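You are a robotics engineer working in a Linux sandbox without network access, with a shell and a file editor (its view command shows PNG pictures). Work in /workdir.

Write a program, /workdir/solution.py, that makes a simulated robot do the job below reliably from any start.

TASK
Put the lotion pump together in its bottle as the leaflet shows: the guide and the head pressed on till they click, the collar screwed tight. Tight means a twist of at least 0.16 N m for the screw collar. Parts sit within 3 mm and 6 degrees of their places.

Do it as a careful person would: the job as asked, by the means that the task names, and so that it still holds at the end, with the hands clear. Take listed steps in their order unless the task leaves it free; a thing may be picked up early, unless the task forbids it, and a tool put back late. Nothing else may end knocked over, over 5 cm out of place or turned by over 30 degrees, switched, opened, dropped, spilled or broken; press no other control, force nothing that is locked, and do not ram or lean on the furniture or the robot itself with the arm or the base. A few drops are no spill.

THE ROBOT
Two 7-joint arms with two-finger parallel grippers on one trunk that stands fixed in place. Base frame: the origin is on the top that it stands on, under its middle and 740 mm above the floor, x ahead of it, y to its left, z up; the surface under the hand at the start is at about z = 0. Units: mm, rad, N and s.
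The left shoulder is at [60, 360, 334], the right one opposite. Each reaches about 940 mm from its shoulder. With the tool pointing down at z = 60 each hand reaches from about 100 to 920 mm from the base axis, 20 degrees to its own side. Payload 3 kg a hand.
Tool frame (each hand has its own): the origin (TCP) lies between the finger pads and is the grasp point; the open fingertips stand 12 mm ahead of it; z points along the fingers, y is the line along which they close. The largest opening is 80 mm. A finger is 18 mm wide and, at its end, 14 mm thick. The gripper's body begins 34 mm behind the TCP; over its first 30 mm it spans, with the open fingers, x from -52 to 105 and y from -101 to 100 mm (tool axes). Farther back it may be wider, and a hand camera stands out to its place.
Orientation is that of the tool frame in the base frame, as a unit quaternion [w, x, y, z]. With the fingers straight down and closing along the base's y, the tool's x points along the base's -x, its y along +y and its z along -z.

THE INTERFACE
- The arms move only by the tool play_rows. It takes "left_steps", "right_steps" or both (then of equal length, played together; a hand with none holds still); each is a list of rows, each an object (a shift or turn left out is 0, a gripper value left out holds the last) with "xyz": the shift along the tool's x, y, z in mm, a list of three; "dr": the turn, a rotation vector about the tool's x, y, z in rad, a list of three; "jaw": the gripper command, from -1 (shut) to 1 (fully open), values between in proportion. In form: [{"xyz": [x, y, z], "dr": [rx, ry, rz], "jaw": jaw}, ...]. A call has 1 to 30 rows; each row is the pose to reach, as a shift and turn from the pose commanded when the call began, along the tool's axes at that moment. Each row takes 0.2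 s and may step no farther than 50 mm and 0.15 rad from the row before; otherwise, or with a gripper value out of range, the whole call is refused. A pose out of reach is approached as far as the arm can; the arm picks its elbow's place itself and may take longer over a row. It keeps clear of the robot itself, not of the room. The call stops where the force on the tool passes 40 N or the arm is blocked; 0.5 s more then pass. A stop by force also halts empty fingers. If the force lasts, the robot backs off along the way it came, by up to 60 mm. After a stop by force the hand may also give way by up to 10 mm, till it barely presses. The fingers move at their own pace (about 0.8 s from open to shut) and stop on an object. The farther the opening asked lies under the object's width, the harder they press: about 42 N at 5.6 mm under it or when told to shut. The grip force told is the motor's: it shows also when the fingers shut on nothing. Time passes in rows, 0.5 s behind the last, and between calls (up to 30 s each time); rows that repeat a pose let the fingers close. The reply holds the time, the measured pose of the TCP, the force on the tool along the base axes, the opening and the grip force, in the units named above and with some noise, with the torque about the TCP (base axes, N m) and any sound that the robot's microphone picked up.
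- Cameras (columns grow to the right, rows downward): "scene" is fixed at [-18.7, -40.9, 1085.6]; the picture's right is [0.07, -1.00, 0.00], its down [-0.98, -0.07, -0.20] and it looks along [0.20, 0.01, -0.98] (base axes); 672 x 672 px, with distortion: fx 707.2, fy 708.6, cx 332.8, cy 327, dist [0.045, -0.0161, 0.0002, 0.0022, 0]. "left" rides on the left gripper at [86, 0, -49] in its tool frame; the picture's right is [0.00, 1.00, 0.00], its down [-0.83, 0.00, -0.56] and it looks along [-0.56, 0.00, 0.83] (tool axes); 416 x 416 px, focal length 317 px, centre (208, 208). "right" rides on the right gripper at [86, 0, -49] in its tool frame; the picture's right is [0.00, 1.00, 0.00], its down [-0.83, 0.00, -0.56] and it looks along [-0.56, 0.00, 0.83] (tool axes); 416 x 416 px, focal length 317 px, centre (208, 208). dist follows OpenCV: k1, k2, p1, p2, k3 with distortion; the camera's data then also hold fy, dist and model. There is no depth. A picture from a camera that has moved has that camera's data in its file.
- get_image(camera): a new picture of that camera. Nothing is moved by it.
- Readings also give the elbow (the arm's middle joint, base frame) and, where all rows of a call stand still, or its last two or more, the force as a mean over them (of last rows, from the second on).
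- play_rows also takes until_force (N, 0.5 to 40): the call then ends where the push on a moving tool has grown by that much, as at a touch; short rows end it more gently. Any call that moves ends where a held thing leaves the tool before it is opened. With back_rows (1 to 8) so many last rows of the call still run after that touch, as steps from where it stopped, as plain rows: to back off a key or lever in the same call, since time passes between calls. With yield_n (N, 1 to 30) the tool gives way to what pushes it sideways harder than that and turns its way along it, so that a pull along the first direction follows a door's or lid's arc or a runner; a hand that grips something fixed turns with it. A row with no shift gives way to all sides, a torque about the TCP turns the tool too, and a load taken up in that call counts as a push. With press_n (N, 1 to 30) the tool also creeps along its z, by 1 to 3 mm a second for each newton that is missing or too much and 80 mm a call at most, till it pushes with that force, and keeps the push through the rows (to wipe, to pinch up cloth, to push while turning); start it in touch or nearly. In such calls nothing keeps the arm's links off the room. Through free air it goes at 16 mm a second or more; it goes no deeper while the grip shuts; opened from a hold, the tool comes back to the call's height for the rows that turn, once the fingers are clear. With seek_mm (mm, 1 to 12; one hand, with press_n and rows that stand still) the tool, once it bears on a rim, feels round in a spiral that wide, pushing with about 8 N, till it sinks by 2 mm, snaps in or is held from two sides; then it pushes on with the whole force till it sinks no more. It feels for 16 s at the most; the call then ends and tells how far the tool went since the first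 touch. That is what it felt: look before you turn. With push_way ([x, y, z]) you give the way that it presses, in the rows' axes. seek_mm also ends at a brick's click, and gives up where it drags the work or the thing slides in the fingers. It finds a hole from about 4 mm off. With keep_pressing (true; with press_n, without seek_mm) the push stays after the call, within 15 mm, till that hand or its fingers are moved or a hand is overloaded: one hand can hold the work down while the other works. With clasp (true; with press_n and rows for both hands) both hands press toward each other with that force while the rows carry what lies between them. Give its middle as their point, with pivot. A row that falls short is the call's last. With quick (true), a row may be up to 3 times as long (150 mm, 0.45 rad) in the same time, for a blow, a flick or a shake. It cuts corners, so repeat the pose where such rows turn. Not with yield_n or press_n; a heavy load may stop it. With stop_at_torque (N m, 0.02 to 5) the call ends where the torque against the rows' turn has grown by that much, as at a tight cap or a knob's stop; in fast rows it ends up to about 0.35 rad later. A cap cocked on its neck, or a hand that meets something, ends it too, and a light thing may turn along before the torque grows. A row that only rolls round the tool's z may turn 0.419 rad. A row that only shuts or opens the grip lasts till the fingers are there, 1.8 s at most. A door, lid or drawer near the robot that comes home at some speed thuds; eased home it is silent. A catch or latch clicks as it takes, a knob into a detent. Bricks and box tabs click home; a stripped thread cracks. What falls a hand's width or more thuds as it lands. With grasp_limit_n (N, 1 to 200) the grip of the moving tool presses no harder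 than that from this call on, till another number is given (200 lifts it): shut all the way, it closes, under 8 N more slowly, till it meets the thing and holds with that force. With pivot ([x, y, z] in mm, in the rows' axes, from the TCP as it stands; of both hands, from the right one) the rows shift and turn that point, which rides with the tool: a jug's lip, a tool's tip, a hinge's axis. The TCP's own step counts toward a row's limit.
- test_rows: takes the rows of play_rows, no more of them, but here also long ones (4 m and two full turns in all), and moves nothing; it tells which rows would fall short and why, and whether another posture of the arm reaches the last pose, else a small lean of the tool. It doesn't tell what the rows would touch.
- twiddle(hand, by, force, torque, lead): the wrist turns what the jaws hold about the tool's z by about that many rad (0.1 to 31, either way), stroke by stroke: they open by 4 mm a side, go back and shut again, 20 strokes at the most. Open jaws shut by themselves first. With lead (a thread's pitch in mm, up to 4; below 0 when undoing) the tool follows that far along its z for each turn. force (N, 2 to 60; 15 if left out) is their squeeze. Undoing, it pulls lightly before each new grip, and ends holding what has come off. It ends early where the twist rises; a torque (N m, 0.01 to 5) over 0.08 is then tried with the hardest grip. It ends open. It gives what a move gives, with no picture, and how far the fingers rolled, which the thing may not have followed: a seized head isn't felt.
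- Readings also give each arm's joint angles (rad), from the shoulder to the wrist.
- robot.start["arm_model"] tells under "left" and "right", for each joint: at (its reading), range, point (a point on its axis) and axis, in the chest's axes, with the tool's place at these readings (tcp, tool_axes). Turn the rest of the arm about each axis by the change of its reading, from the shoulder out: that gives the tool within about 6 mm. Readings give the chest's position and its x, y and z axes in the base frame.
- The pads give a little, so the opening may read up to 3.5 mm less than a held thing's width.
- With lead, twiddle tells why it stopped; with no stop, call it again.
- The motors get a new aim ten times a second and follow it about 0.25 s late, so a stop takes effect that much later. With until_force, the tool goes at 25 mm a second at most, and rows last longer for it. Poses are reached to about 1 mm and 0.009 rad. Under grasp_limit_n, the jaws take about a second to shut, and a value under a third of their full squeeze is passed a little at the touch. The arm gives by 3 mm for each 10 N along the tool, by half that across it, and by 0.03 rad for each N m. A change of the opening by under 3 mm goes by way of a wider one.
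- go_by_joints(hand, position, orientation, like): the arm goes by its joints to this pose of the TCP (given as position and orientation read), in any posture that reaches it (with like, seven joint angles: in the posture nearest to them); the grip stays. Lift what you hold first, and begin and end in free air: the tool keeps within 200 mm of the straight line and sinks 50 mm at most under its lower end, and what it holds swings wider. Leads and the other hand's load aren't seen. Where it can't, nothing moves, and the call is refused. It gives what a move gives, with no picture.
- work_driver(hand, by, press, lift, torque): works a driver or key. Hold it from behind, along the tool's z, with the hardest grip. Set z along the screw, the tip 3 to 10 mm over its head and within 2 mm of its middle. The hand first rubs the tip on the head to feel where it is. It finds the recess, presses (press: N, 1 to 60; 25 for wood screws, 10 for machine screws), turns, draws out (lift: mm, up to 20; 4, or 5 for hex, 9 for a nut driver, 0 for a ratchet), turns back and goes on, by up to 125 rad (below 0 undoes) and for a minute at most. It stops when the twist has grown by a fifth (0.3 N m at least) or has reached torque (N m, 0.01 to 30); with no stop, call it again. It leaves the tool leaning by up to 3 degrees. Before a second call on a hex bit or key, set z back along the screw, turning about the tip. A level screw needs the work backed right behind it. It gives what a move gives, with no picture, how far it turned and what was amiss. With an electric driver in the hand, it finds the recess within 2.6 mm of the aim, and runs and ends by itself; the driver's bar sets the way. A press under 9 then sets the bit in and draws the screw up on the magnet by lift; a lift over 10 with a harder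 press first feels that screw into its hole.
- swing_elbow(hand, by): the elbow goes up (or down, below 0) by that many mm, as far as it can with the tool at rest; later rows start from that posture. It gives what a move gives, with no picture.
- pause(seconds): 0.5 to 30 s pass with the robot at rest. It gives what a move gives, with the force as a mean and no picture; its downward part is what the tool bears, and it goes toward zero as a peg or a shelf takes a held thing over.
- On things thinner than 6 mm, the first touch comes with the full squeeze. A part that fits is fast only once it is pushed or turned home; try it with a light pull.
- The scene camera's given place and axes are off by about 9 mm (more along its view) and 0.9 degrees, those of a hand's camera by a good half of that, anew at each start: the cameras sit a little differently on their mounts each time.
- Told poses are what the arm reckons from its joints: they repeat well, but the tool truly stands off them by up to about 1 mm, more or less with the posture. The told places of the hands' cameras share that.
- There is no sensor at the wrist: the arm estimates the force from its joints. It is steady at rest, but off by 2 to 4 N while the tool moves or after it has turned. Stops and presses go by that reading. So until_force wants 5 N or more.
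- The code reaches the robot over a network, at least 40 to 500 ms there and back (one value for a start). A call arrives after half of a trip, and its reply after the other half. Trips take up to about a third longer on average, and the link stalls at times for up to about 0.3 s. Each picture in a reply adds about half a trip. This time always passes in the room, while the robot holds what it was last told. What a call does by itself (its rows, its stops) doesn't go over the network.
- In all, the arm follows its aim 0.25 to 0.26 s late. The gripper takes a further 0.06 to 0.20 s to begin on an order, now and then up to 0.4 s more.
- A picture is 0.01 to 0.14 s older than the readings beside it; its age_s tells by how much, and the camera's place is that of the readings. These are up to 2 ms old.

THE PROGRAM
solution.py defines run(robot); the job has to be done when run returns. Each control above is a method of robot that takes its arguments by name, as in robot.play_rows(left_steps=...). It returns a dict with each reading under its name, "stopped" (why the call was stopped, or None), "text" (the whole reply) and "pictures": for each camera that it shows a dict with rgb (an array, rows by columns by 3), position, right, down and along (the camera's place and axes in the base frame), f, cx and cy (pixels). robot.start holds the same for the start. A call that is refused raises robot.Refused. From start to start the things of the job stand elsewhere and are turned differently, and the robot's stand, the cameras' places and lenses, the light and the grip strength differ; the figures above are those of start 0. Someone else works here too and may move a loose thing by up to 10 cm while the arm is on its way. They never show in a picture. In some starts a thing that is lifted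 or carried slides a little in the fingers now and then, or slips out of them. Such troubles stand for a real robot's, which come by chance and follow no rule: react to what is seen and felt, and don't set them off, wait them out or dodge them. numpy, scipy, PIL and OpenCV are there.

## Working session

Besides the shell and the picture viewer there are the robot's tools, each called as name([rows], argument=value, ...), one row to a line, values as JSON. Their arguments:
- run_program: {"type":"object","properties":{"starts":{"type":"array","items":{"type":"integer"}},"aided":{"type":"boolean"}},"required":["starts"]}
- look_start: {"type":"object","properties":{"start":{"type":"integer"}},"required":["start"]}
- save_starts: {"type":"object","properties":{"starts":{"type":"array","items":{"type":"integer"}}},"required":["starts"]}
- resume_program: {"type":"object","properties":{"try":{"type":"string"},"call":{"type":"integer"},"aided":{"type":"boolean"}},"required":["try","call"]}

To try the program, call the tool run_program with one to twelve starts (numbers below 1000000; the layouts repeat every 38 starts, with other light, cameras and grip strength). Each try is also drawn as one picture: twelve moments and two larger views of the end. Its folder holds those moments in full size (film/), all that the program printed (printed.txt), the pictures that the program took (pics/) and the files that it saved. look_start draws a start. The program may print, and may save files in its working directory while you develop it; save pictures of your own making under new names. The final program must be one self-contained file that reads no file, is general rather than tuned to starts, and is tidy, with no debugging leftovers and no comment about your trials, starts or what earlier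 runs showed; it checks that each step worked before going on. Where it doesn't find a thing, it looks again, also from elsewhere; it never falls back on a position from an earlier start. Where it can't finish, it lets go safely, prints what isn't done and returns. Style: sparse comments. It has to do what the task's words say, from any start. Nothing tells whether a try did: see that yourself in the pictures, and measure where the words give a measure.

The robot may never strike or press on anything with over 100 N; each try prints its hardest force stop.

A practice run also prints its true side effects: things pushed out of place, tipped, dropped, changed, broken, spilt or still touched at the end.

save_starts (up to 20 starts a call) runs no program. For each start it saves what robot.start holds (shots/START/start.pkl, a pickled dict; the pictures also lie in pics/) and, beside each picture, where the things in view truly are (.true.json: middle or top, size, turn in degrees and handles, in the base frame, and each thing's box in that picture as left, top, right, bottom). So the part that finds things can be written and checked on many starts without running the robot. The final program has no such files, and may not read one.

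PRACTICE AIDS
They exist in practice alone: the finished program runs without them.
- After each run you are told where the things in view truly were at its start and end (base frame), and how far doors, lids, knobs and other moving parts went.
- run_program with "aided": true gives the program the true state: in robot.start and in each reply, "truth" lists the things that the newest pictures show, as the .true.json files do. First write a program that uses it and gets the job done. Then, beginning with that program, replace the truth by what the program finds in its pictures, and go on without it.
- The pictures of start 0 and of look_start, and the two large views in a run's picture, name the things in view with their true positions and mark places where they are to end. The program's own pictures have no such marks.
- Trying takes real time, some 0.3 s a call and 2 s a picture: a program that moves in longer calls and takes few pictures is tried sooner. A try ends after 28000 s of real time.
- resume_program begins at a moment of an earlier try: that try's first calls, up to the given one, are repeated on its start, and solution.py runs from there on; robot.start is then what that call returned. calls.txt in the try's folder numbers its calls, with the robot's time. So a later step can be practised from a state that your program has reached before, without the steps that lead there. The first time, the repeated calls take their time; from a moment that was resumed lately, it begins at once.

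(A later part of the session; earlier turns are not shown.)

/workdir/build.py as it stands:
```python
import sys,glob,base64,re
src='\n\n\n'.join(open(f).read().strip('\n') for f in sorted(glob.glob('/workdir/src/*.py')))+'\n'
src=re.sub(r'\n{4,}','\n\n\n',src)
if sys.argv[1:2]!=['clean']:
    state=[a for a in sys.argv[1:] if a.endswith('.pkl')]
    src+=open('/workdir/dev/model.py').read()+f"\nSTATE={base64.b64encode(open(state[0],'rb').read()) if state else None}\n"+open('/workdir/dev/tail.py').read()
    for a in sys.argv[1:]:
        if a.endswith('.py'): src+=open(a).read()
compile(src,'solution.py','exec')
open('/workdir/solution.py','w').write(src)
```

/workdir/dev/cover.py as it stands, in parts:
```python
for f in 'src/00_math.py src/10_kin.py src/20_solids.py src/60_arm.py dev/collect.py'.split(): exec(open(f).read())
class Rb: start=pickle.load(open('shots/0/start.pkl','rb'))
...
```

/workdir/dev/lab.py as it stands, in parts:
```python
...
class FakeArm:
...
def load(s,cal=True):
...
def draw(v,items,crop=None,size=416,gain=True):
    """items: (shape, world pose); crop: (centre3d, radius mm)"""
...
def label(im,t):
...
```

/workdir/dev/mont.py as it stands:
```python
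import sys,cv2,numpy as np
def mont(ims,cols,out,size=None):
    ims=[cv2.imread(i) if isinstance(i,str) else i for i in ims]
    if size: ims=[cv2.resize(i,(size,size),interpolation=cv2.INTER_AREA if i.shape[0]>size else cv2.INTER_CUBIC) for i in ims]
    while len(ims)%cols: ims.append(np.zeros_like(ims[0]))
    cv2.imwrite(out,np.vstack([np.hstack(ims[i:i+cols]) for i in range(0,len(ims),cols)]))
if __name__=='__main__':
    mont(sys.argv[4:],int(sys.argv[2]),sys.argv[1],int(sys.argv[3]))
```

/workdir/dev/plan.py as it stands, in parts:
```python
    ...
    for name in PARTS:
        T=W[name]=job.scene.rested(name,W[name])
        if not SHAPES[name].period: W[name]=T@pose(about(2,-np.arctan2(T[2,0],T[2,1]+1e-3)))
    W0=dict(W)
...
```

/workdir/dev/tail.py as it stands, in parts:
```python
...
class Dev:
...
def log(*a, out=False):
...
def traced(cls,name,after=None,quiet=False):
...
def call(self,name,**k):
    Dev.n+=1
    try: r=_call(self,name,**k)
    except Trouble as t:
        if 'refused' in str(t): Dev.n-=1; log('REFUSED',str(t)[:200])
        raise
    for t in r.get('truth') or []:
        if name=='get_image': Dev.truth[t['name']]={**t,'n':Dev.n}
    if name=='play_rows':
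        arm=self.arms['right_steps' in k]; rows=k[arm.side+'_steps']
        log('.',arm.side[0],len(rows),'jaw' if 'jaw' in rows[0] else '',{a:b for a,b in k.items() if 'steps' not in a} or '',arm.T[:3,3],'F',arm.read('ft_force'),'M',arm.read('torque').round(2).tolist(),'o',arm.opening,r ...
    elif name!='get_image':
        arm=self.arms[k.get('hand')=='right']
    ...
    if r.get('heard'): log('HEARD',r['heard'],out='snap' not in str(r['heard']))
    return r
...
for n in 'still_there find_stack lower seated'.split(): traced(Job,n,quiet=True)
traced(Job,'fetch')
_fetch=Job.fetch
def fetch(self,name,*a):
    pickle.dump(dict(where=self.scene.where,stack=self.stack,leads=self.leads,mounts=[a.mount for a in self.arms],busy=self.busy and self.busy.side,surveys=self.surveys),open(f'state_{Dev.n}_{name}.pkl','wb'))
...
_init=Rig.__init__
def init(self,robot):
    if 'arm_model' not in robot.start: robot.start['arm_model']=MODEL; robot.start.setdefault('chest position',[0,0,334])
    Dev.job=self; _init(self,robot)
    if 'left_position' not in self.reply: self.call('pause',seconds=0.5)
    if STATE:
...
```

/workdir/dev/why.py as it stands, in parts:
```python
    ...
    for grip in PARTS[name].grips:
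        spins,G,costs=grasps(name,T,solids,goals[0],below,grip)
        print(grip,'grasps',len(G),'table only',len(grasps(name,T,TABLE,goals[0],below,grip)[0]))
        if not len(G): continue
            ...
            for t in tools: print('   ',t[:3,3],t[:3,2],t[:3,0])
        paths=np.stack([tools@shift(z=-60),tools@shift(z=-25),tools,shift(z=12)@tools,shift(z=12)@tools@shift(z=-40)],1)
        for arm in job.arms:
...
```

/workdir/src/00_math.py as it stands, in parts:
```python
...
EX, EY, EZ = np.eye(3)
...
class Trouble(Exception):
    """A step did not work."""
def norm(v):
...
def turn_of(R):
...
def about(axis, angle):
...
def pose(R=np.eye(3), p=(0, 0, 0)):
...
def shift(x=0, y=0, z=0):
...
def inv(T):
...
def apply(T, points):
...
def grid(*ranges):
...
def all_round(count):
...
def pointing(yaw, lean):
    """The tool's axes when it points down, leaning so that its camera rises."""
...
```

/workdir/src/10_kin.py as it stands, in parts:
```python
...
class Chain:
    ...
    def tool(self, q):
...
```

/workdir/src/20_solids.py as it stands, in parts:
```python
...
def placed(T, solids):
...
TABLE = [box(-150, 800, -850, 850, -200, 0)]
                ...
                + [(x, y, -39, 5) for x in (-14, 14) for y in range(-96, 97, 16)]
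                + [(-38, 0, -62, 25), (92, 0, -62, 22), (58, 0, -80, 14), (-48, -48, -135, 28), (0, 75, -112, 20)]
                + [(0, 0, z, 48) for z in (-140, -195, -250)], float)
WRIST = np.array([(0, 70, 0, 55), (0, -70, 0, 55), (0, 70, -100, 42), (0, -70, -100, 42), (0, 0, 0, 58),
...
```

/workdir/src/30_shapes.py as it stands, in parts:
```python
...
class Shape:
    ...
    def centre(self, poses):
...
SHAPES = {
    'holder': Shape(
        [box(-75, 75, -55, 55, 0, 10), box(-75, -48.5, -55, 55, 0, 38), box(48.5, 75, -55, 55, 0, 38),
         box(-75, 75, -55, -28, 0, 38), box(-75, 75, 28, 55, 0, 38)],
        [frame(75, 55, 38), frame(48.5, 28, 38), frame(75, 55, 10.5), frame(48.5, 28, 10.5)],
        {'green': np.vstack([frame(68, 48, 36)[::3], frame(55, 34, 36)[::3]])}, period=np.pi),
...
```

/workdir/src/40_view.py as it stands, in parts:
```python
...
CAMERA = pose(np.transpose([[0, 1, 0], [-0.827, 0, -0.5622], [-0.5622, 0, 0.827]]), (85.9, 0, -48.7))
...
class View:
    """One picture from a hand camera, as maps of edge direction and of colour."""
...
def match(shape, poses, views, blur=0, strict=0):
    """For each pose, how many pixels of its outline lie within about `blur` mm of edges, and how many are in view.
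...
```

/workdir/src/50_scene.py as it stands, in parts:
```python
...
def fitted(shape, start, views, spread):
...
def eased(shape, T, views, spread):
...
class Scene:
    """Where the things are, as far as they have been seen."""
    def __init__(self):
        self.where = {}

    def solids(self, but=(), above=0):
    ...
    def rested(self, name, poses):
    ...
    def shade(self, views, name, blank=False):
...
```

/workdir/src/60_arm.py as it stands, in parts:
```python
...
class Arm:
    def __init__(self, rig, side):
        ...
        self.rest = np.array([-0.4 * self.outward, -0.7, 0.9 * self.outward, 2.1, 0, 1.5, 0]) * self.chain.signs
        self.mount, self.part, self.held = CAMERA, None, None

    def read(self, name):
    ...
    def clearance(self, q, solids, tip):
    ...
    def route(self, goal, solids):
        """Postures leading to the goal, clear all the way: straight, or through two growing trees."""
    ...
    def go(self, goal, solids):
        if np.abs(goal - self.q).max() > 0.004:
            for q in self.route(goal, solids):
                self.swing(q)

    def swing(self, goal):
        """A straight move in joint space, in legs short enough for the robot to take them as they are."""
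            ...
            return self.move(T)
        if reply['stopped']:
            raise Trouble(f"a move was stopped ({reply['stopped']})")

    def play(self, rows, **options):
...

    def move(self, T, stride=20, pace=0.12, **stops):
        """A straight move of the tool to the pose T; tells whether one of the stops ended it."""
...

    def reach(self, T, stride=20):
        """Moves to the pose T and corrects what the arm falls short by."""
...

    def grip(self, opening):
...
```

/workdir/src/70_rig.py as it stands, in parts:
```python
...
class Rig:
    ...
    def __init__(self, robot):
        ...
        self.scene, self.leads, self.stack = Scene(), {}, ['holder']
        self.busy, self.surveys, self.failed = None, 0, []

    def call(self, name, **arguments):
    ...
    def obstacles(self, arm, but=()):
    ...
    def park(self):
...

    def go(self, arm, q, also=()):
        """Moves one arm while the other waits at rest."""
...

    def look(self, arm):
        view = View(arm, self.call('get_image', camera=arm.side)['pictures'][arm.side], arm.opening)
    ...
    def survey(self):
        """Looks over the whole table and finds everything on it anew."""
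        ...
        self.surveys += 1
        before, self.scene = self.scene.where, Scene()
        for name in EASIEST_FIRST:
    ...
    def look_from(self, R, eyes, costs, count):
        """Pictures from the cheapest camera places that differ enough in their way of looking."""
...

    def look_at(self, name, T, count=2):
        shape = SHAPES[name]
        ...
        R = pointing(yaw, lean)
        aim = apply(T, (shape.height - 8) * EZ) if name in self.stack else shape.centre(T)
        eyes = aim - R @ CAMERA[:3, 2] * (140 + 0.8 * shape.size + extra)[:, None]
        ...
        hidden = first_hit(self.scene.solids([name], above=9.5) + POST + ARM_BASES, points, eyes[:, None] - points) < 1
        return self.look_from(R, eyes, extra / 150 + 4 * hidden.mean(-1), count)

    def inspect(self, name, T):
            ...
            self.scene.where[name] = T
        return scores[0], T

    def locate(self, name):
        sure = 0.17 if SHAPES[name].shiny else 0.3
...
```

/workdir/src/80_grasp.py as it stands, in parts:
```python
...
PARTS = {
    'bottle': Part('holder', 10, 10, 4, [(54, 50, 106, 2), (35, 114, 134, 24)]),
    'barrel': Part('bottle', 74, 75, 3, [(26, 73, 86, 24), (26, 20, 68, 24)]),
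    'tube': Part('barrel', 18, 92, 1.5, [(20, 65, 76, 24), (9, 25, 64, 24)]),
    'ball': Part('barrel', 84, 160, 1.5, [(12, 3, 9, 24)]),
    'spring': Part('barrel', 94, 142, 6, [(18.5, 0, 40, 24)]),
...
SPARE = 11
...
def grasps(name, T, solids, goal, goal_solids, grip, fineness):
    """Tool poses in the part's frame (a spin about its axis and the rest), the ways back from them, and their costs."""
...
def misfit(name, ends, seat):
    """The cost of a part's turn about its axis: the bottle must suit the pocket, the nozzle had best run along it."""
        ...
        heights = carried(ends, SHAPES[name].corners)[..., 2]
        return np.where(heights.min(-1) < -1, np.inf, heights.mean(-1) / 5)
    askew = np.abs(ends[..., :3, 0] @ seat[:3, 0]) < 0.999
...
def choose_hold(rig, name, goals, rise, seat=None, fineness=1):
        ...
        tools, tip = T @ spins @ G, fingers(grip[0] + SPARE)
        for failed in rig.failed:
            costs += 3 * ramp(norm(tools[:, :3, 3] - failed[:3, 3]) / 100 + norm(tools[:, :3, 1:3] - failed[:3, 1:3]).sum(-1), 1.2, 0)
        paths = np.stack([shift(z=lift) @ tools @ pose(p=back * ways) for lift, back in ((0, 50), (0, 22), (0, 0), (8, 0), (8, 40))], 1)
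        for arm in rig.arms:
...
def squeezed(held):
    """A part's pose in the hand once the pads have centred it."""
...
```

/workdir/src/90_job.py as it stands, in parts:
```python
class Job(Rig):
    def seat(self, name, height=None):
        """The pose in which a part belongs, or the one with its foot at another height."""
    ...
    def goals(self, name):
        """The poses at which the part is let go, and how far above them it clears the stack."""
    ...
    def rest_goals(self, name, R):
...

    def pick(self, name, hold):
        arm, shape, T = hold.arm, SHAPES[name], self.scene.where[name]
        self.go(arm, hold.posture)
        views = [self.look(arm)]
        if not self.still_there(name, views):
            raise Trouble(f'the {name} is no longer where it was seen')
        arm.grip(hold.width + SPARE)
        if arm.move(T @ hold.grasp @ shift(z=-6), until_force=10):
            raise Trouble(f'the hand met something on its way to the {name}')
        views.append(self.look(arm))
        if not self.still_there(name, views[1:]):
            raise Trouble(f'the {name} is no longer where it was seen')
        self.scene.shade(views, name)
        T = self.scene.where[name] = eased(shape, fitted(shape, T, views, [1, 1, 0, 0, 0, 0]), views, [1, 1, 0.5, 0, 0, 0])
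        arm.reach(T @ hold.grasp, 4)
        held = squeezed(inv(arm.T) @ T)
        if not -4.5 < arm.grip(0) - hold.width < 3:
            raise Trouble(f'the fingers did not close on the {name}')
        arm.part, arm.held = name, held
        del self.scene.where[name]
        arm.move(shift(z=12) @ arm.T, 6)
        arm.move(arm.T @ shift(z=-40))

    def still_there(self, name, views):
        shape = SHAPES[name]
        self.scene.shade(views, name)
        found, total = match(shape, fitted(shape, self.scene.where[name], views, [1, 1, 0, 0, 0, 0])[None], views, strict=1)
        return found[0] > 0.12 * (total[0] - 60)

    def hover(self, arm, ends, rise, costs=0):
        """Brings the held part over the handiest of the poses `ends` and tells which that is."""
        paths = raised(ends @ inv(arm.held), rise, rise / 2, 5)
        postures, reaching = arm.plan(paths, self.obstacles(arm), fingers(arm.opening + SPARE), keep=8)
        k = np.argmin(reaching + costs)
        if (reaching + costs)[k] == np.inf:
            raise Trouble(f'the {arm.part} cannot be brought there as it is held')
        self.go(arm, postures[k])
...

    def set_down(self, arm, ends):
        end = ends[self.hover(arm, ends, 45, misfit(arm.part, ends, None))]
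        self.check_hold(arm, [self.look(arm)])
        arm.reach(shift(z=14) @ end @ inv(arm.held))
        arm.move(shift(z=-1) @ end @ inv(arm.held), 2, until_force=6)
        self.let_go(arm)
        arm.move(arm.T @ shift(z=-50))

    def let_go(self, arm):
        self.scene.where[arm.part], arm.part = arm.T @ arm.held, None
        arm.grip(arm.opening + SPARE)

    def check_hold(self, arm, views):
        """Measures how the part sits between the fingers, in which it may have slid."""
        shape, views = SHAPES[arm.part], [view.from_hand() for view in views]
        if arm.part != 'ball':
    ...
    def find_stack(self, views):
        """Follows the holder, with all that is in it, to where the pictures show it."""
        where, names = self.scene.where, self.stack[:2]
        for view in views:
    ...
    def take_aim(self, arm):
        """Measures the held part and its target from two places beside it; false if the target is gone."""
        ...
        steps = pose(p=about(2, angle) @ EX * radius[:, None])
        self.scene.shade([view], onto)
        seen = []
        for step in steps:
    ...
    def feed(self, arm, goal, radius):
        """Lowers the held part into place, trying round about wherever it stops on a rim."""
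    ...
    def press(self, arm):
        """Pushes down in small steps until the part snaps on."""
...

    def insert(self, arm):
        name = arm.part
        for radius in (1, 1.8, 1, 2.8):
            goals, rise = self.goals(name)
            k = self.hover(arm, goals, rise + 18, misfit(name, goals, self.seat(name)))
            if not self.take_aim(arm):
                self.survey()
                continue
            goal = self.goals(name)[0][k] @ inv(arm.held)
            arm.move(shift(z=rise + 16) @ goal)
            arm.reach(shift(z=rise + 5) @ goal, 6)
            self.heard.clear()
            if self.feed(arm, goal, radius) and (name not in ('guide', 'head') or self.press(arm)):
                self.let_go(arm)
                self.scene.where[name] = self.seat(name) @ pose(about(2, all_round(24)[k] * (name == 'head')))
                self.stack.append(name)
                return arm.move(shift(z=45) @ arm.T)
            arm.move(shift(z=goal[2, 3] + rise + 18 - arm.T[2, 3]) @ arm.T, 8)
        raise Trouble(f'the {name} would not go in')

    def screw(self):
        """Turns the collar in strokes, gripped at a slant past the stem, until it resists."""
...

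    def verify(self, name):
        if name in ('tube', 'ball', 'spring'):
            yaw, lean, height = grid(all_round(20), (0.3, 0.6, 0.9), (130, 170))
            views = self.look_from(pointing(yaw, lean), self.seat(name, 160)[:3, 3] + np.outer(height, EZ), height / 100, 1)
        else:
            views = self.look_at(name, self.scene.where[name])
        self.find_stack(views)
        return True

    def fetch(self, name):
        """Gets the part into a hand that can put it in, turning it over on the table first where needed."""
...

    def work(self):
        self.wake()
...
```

View /workdir/view/hand.png

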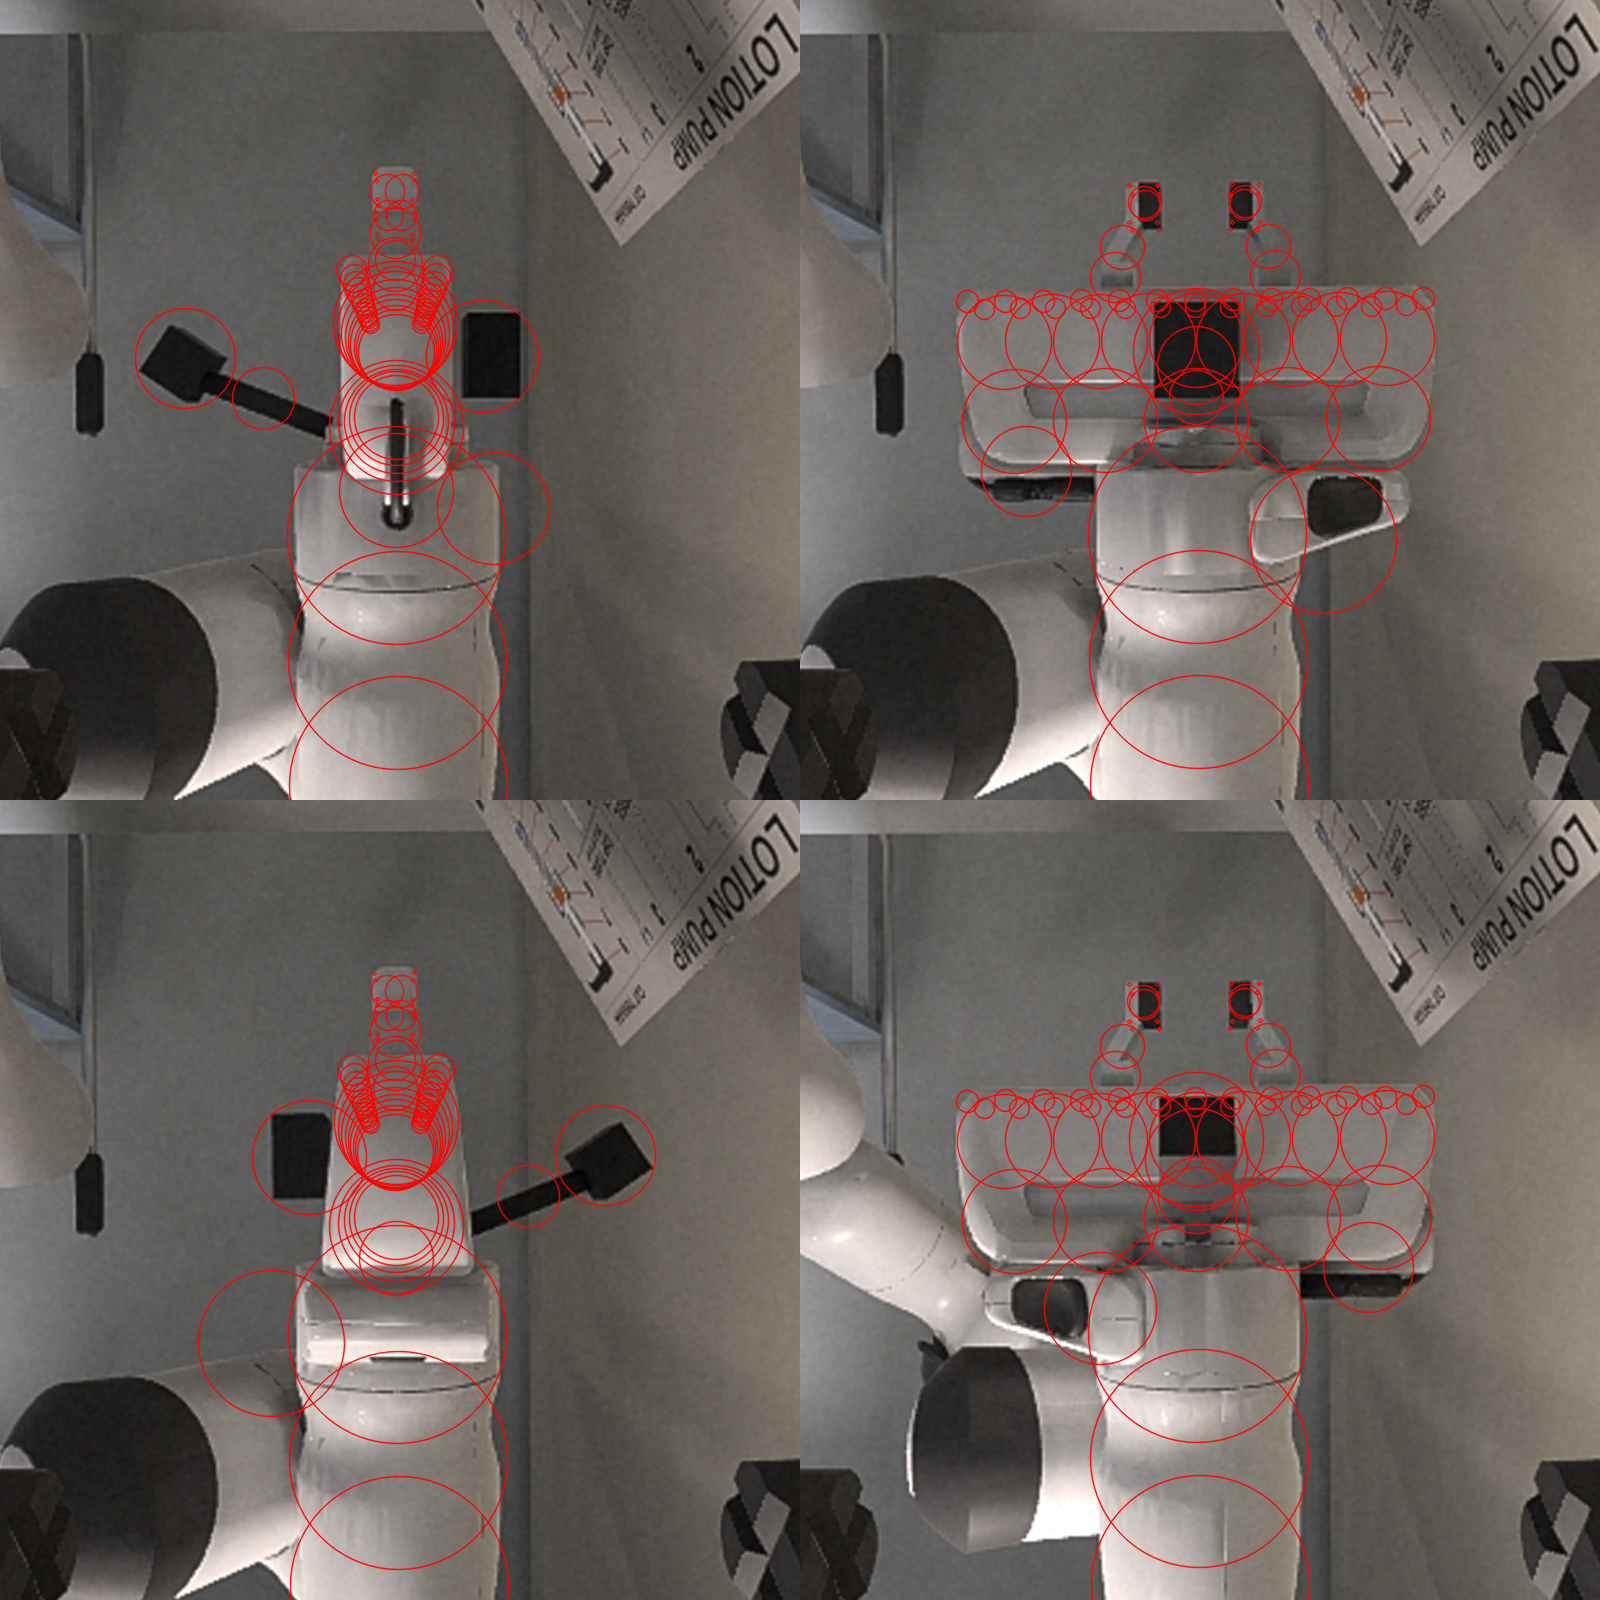

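```bash
cd /workdir && python3 - <<'EOF'
p='src/20_solids.py'; s=open(p).read()
s=s.replace("""                + [(-38, 0, -62, 25), (92, 0, -62, 22), (58, 0, -80, 14), (-48, -48, -135, 28), (0, 75, -112, 20)]
""","""                + [(-48, y, z, 6) for y in (-12, 12) for z in (-47, -75)] + [(-37, 0, -61, 16), (58, 0, -78, 14)]
                + [(92, -7, -61, 20), (92, 7, -61, 20), (-14, -66, -126, 22), (14, -66, -126, 22), (0, 75, -108, 20)]
""")
open(p,'w').write(s)
p='src/80_grasp.py'; s=open(p).read()
s=s.replace("heights.mean(-1) / 5)","heights.max(-1) / 15 * (name == 'head'))")
open(p,'w').write(s)
p='dev/why.py'; s=open(p).read()
s=s.replace("spins,G,costs=grasps(name,T,solids,goals[0],below,grip)","spins,G,ways,costs=grasps(name,T,solids,T,TABLE,grip,3)").replace("grasps(name,T,TABLE,goals[0],below,grip)","grasps(name,T,TABLE,T,TABLE,grip,3)").replace("T=W[name]\n","T=job.scene.rested(name,W[name])\n")
s=s.replace("paths=np.stack([tools@shift(z=-60),tools@shift(z=-25),tools,shift(z=12)@tools,shift(z=12)@tools@shift(z=-40)],1)","paths = np.stack([shift(z=lift) @ tools @ pose(p=back * ways) for lift, back in ((0, 50), (0, 22), (0, 0), (8, 0), (8, 40))], 1)")
s=s.replace("solids,T,TABLE","solids,shift(z=500),TABLE").replace("TABLE,T,TABLE","TABLE,shift(z=500),TABLE")
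open(p,'w').write(s)
EOF
python3 dev/plan.py 5:ball 36:spring 13:bottle:head; python3 dev/why.py 5:ball 36:spring 13:bottle
```

```text
5 **ball NONE** 2s
36 **spring NONE** 4s
13 **bottle NONE** heaL*DOWN1* l26 6.7/-2.4/0.0 7s
===== 5 ball [442.18 -34.24   0.  ] [0. 0. 1.] holder [199.19 192.81   0.  ] {'leaflet': 1.8, 'small board': 30.5}
(12, 3, 9, 24) grasps 0 table only 504
===== 36 spring [ 181.3  -408.42    9.15] [-0.93 -0.33  0.13] holder [ 259.97 -119.79    0.  ] {'small board': 1.6}
(18.5, 0, 40, 24) grasps 0 table only 128
===== 13 bottle [195.86 193.53  31.19] [-0.98  0.22 -0.04] holder [330.   -31.04   0.  ] {'large board': 1.5}
(54, 50, 106, 2) grasps 0 table only 0
(35, 114, 134, 24) grasps 0 table only 126
```

```bash
cd /workdir && cat >> dev/lab.py <<'EOF'
def load_run(name):
    d=glob.glob(f'/workdir/runs/{name}*')[0] if '_' not in name else f'/workdir/runs/{name.replace("_","_start")}'
    raw,mounts=pickle.load(open(d+'/views.pkl','rb'))
    arms={h:FakeArm(h) for h in('left','right')}
    for a,m in zip(arms.values(),mounts): a.mount=m
    class Lazy(dict):
        def __missing__(s,k):
            x=raw[k]; v=View(arms[x['side']],{**x['pic'],'rgb':cv2.imdecode(x['pic']['rgb'],1)},x['opening'])
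            v.k,v.n,v.where,v.stack,v.part,v.held,v.q=k,x['n'],x['where'],x['stack'],x['part'],x['held'],x['q']; v.truth={t['name']:t for t in x['truth'] or []}
            if v.part: v.hand+=placed(v.tool@v.held,SHAPES[v.part].solids)
            s[k]=v; return v
    V=Lazy(); V.raw=raw; V.dir=d
    return V
EOF
cat > /tmp/t.py <<'EOF'
exec(open('/workdir/dev/lab.py').read())
V=load_run('028_0')
ims=[]
for k in (32,41,49,57):
    v=V[k]; ims.append(label(draw(v,[],(apply(v.where['barrel'],[0,0,70]),22),400),k))
mont(ims,4,'view/a.png')
EOF
grep -A3 "verify ball" runs/028_start0/log.txt; python3 /tmp/t.py
```

```text
 180  266.9 verify ball
 181  268.2   . go_by_joints r [374.6 -10.5 218.6] dq 0.147 o 24.3  
 182  268.2   look v49
 182  268.2   = find_stack [v49] -> True
```

View /workdir/view/a.png

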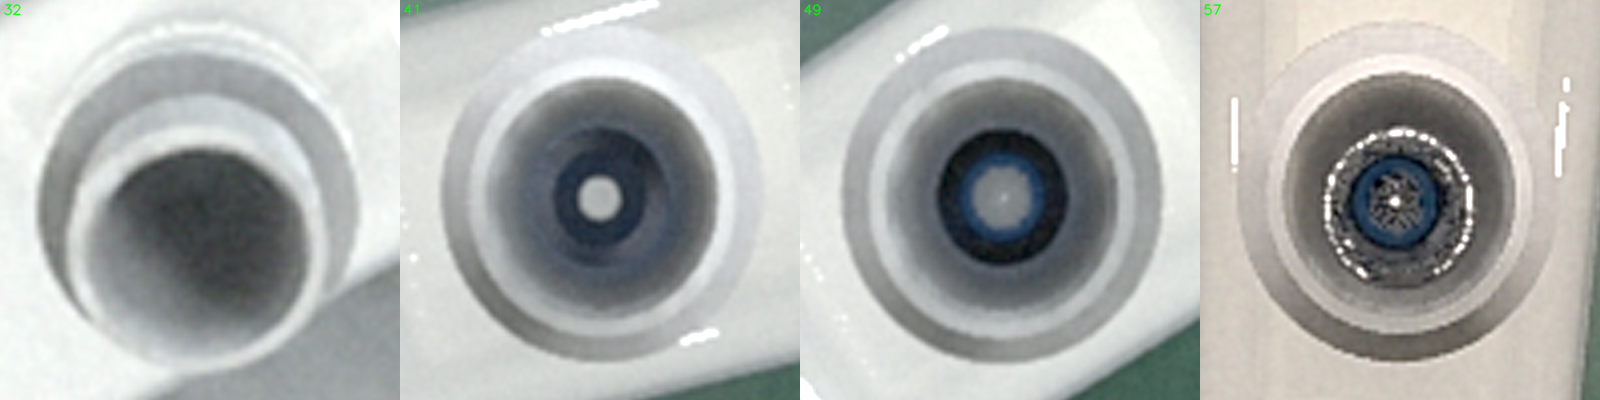

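```bash
cd /workdir && python3 - <<'EOF'
p='src/90_job.py'; s=open(p).read()
def rep(a,b,new):
    global s
    i=s.index(a); j=s.index(b,i) if b else len(s)
    s=s[:i]+new+s[j:]
rep("    def pick(","    def hover(",'''    def pick(self, name, hold):
        arm, shape, T = hold.arm, SHAPES[name], self.scene.where[name]
        self.tried.append(T @ hold.grasp)
        self.take_up(arm)
        arm.grip(hold.width + SPARE)
        self.go(arm, hold.posture)
        views = [self.look(arm)]
        self.confirm(name, views)
        if not arm.can_reach(T @ hold.grasp):
            raise Trouble(f'the arm cannot get at the {name} that way')
        if arm.move(T @ hold.grasp @ shift(*6 * hold.way), until_force=10):
            raise Trouble(f'the hand met something on its way to the {name}')
        views.append(self.look(arm))
        self.confirm(name, views[1:])
        T = self.scene.where[name] = eased(shape, fitted(shape, T, views, [1, 1, 0, 0, 0, 0]), views, [1, 1, 0.5, 0, 0, 0])
        arm.reach(T @ hold.grasp, 4)
        held = squeezed(inv(arm.T) @ T)
        if not -4.5 < arm.grip(0) - hold.width < 3:
            if arm.opening < 4:
                self.scene.barren.append((name, shape.centre(T)))
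            arm.grip(max(hold.width, arm.opening) + SPARE)
            raise Trouble(f'the fingers did not close on the {name}')
        arm.part, arm.held, arm.source = name, held, self.scene.where.pop(name)
        arm.move(shift(z=8) @ arm.T, 4)
        arm.move(arm.T @ shift(*40 * hold.way))

    def confirm(self, name, views):
        shape = SHAPES[name]
        self.scene.shade(views, name)
        poses = np.array([fitted(shape, self.scene.where[name], views, [reach, reach, 0, 0, 0, 0]) for reach in (0.8, 5)])
        found, total = match(shape, poses, views, strict=1)
        self.note = found, total, norm(poses[0, :3, 3] - poses[1, :3, 3])
        if found[0] < 0.12 * (total[0] - 60) or found[1] > 1.3 * found[0] + 15 and norm(np.diff(poses[:, :3, 3], axis=0)) > 3:
            raise Trouble(f'the {name} is no longer where it was seen')

''')
rep("    def set_down(","    def check_hold(",'''    def set_down(self, arm, ends):
        """Puts the held part down at one of the poses `ends`, or else back where it was."""
        costs, ends = np.r_[misfit(arm.part, ends, None), 20], np.array([*ends, arm.source])
        end = ends[self.hover(arm, ends, 45, costs)]
        self.check_hold(arm, [self.look(arm)])
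        arm.reach(shift(z=14) @ end @ inv(arm.held))
        arm.move(shift(z=-1) @ end @ inv(arm.held), 2, until_force=6)
        self.let_go(arm)

    def let_go(self, arm):
        self.scene.where[arm.part], arm.part = arm.T @ arm.held, None
        arm.grip(arm.opening + SPARE)
        arm.move(shift(z=45) @ arm.T)

''')
s=s.replace("where, names = self.scene.where, self.stack[:2]","where = self.scene.where").replace("        self.scene.shade([view], onto)\n","")
rep("    def insert(","    def screw(",'''    def insert(self, arm):
        name = arm.part
        for radius in (1, 1.8, 2.8):
            goals, rise = self.goals(name)
            k = self.hover(arm, goals, rise + 18, misfit(name, goals, self.seat(name)))
            if not self.take_aim(arm):
                self.survey()
                continue
            goal = self.goals(name)[0][k] @ inv(arm.held)
            arm.haven = shift(z=rise + 18) @ goal
            arm.move(arm.haven)
            arm.reach(shift(z=rise + 5) @ goal, 6)
            self.heard.clear()
            if self.feed(arm, goal, radius) and (name not in ('guide', 'head') or self.press(arm)):
                self.let_go(arm)
                self.scene.where[name] = self.seat(name) @ pose(about(2, all_round(24)[k] * (name == 'head')))
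                return
            arm.move(arm.haven, 8)
        raise Trouble(f'the {name} would not go in')

''')
rep("    def verify(","    def fetch(",'''    def verify(self, name):
        if name in ('tube', 'ball', 'spring'):
            yaw, lean, height = grid(all_round(20), (0.3, 0.6, 0.9), (130, 170))
            views = self.look_from(pointing(yaw, lean), self.seat(name, 160)[:3, 3] + np.outer(height, EZ), height / 100, 1)
        else:
            views = self.look_at(name, self.scene.where[name], top=True)
        self.stack.append(name)
        self.find_stack(views)

''')
rep("    def work(",None,'''    def recover(self):
        """Gets the hands clear and empty after a step has failed."""
        if self.busy and self.busy.clearance(self.busy.q, self.obstacles(self.busy), self.busy.tip) < 15:
            self.busy.move(self.busy.haven, 10)
        for arm in self.arms:
            if arm.part:
                self.set_down(arm, self.rest_goals(arm.part, np.eye(3)))

    def persist(self, step, *arguments):
        for attempt in range(7):
            try:
                if attempt:
                    self.recover()
                return step(*arguments)
            except Trouble as trouble:
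                print(f'Setback: {trouble}.')
        raise Trouble('a step failed again and again')

    def fit(self, name):
        self.insert(self.fetch(name))
        if name == 'collar':
            self.screw()
        self.verify(name)
        self.tried.clear()

    def work(self):
        self.persist(self.wake)
        self.persist(self.survey)
        for name in PARTS:
            if name not in self.stack:
                self.persist(self.fit, name)
        self.persist(self.park)


def run(robot):
    job = Job(robot)
    try:
        job.work()
    except Trouble as trouble:
        print(f'Stopped because {trouble}. Not done: {", ".join(name for name in PARTS if name not in job.stack)}.')
''')
open(p,'w').write(s)

p='src/80_grasp.py'; s=open(p).read()
s=s.replace("for failed in rig.failed:","for tried in rig.tried:").replace("failed[","tried[")
open(p,'w').write(s)

p='src/70_rig.py'; s=open(p).read()
s=s.replace("self.failed = None","self.tried = None")
rep("    def go(self, arm, q","    def look(",'''    def take_up(self, arm):
        """One arm works at a time while the other waits at rest."""
        if self.busy is not arm:
            self.park()
            self.busy = arm

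    def go(self, arm, q, also=()):
        self.take_up(arm)
        arm.go(q, self.obstacles(arm) + list(also))

''')
s=s.replace("def look_at(self, name, T, count=2):","def look_at(self, name, T, top=False):").replace("if name in self.stack else shape.centre(T)","if top else shape.centre(T)").replace("4 * hidden.mean(-1), count)","4 * hidden.mean(-1), 2)")
open(p,'w').write(s)

p='src/60_arm.py'; s=open(p).read()
s=s.replace("self.mount, self.part, self.held = CAMERA, None, None","self.mount, self.haven = CAMERA, self.T\n        self.part = self.held = self.source = None")
s=s.replace("""            for q in self.route(goal, solids):
                self.swing(q)
""","""            for q in self.route(goal, solids):
                self.swing(q)
        self.haven = self.T
""")
s=s.replace("""        if reply['stopped']:
            raise Trouble(f"a move""","""        self.haven = shift(z=30 * bool(reply['stopped'])) @ self.T
        if reply['stopped']:
            raise Trouble(f"a move""")
rep("    def move(self, T","    def reach(",'''    def rows(self, T, stride=20, pace=0.12):
        step = inv(self.T) @ T
        d, w = step[:3, 3], turn_of(step[:3, :3])
        count = min(int(max(norm(d) / stride, norm(w) / pace)) + 1, 30)
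        return [{'xyz': (d * k / count).tolist(), 'dr': (w * k / count).tolist()} for k in range(1, count + 1)]

    def can_reach(self, T):
        return 'fall short' not in self.rig.call('test_rows', **{f'{self.side}_steps': self.rows(T)})['text']

    def move(self, T, stride=20, pace=0.12, **stops):
        """A straight move of the tool to the pose T; tells whether one of the stops ended it."""
        stopped = self.play(self.rows(T, stride, pace), **stops)['stopped']
        if stopped and not stops:
            raise Trouble(f'a move was stopped ({stopped})')
        return bool(stopped)

''')
open(p,'w').write(s)

p='src/50_scene.py'; s=open(p).read()
s=s.replace("        self.where = {}\n","        self.where, self.barren = {}, []\n")
s=s.replace("""        return score

    def refine""","""        for part, place in self.barren:
            score *= np.where((part == name) & (norm(shape.centre(poses) - place) < 12), 0.6, 1)
        return score

    def refine""")
open(p,'w').write(s)
p='src/70_rig.py'; s=open(p).read()
s=s.replace("before, self.scene = self.scene.where, Scene()","before, self.scene.where = self.scene.where, {}")
open(p,'w').write(s)

p='dev/tail.py'; s=open(p).read()
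s=s.replace("    elif name!='get_image':","    elif name=='test_rows': log('test',r['text'][:150])\n    elif name!='get_image':")
s=s.replace("'SHORT' if 'short' in r['text'] else ''","'SHORT '+[l for l in r['text'].splitlines() if 'short' in l][0][-90:] if 'short' in r['text'] else ''")
s=s.replace("traced(Job,'fetch')","traced(Job,'fetch'); traced(Job,'confirm',lambda s,r,*a:log('CONF',a[0],*s.note))")
s=s.replace("Dev.job=self; _init(self,robot)\n    if 'left_position' not in self.reply: self.call('pause',seconds=0.5)","if 'left_position' not in robot.start: robot.start.update(robot.pause(seconds=0.5)); Dev.n+=1\n    Dev.job=self; _init(self,robot)")
s+='''
_print=print
def print(*a):
    if not str(a[0]).startswith('Setback'): _print(*a)
'''
open(p,'w').write(s)
EOF
python3 build.py runs/028_start0/state_214_plunger.pkl
```

```text
(no output)
```

resume_program(try="028_start0", call=214, aided=true)

```text
start 0: the program ran to its end; ended at 771 s after 307 calls; force stops 0; side effects: none; picture: runs/032_start0/film.png
truly, at the start (base frame, mm): bottle holder middle [309.0, -31.0, 19.0], turned -40.0 degrees; oblong lotion bottle middle [301.0, 110.0, 76.0], turned -169.0 degrees; pump barrel middle [182.0, 214.0, 52.0], turned 93.0 degrees; dip tube middle [311.0, 345.0, 38.0], turned 99.0 degrees; steel valve ball middle [136.0, 48.0, 6.0], turned 30.0 degrees; pump spring middle [207.0, -281.0, 29.0], turned 167.0 degrees; pump plunger middle [151.0, -223.0, 31.0], turned -21.0 degrees; stem guide middle [388.0, -299.0, 18.0], turned 179.0 degrees; screw collar middle [528.0, 164.0, 11.0], turned -147.0 degrees; pump head middle [312.0, -235.0, 21.0], turned -34.0 degrees; lotion pump leaflet middle [552.0, -275.0, 133.0], turned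 -85.0 degrees; small pump parts board middle [295.0, -220.0, 11.0], turned -90.0 degrees
truly, at the end (base frame, mm): bottle holder middle [310.0, -31.0, 19.0], turned -45.0 degrees; oblong lotion bottle middle [311.0, -32.0, 77.0], turned 135.0 degrees; pump barrel middle [311.0, -32.0, 117.0], turned 108.0 degrees; stem guide middle [311.0, -32.0, 161.0], turned 147.0 degrees; screw collar middle [311.0, -32.0, 139.0], turned 99.0 degrees; pump head middle [328.0, -45.0, 195.0], turned -37.0 degrees
  74  415.5     HEARD pop
 307  771.2 END head 801s real 39 pics
```

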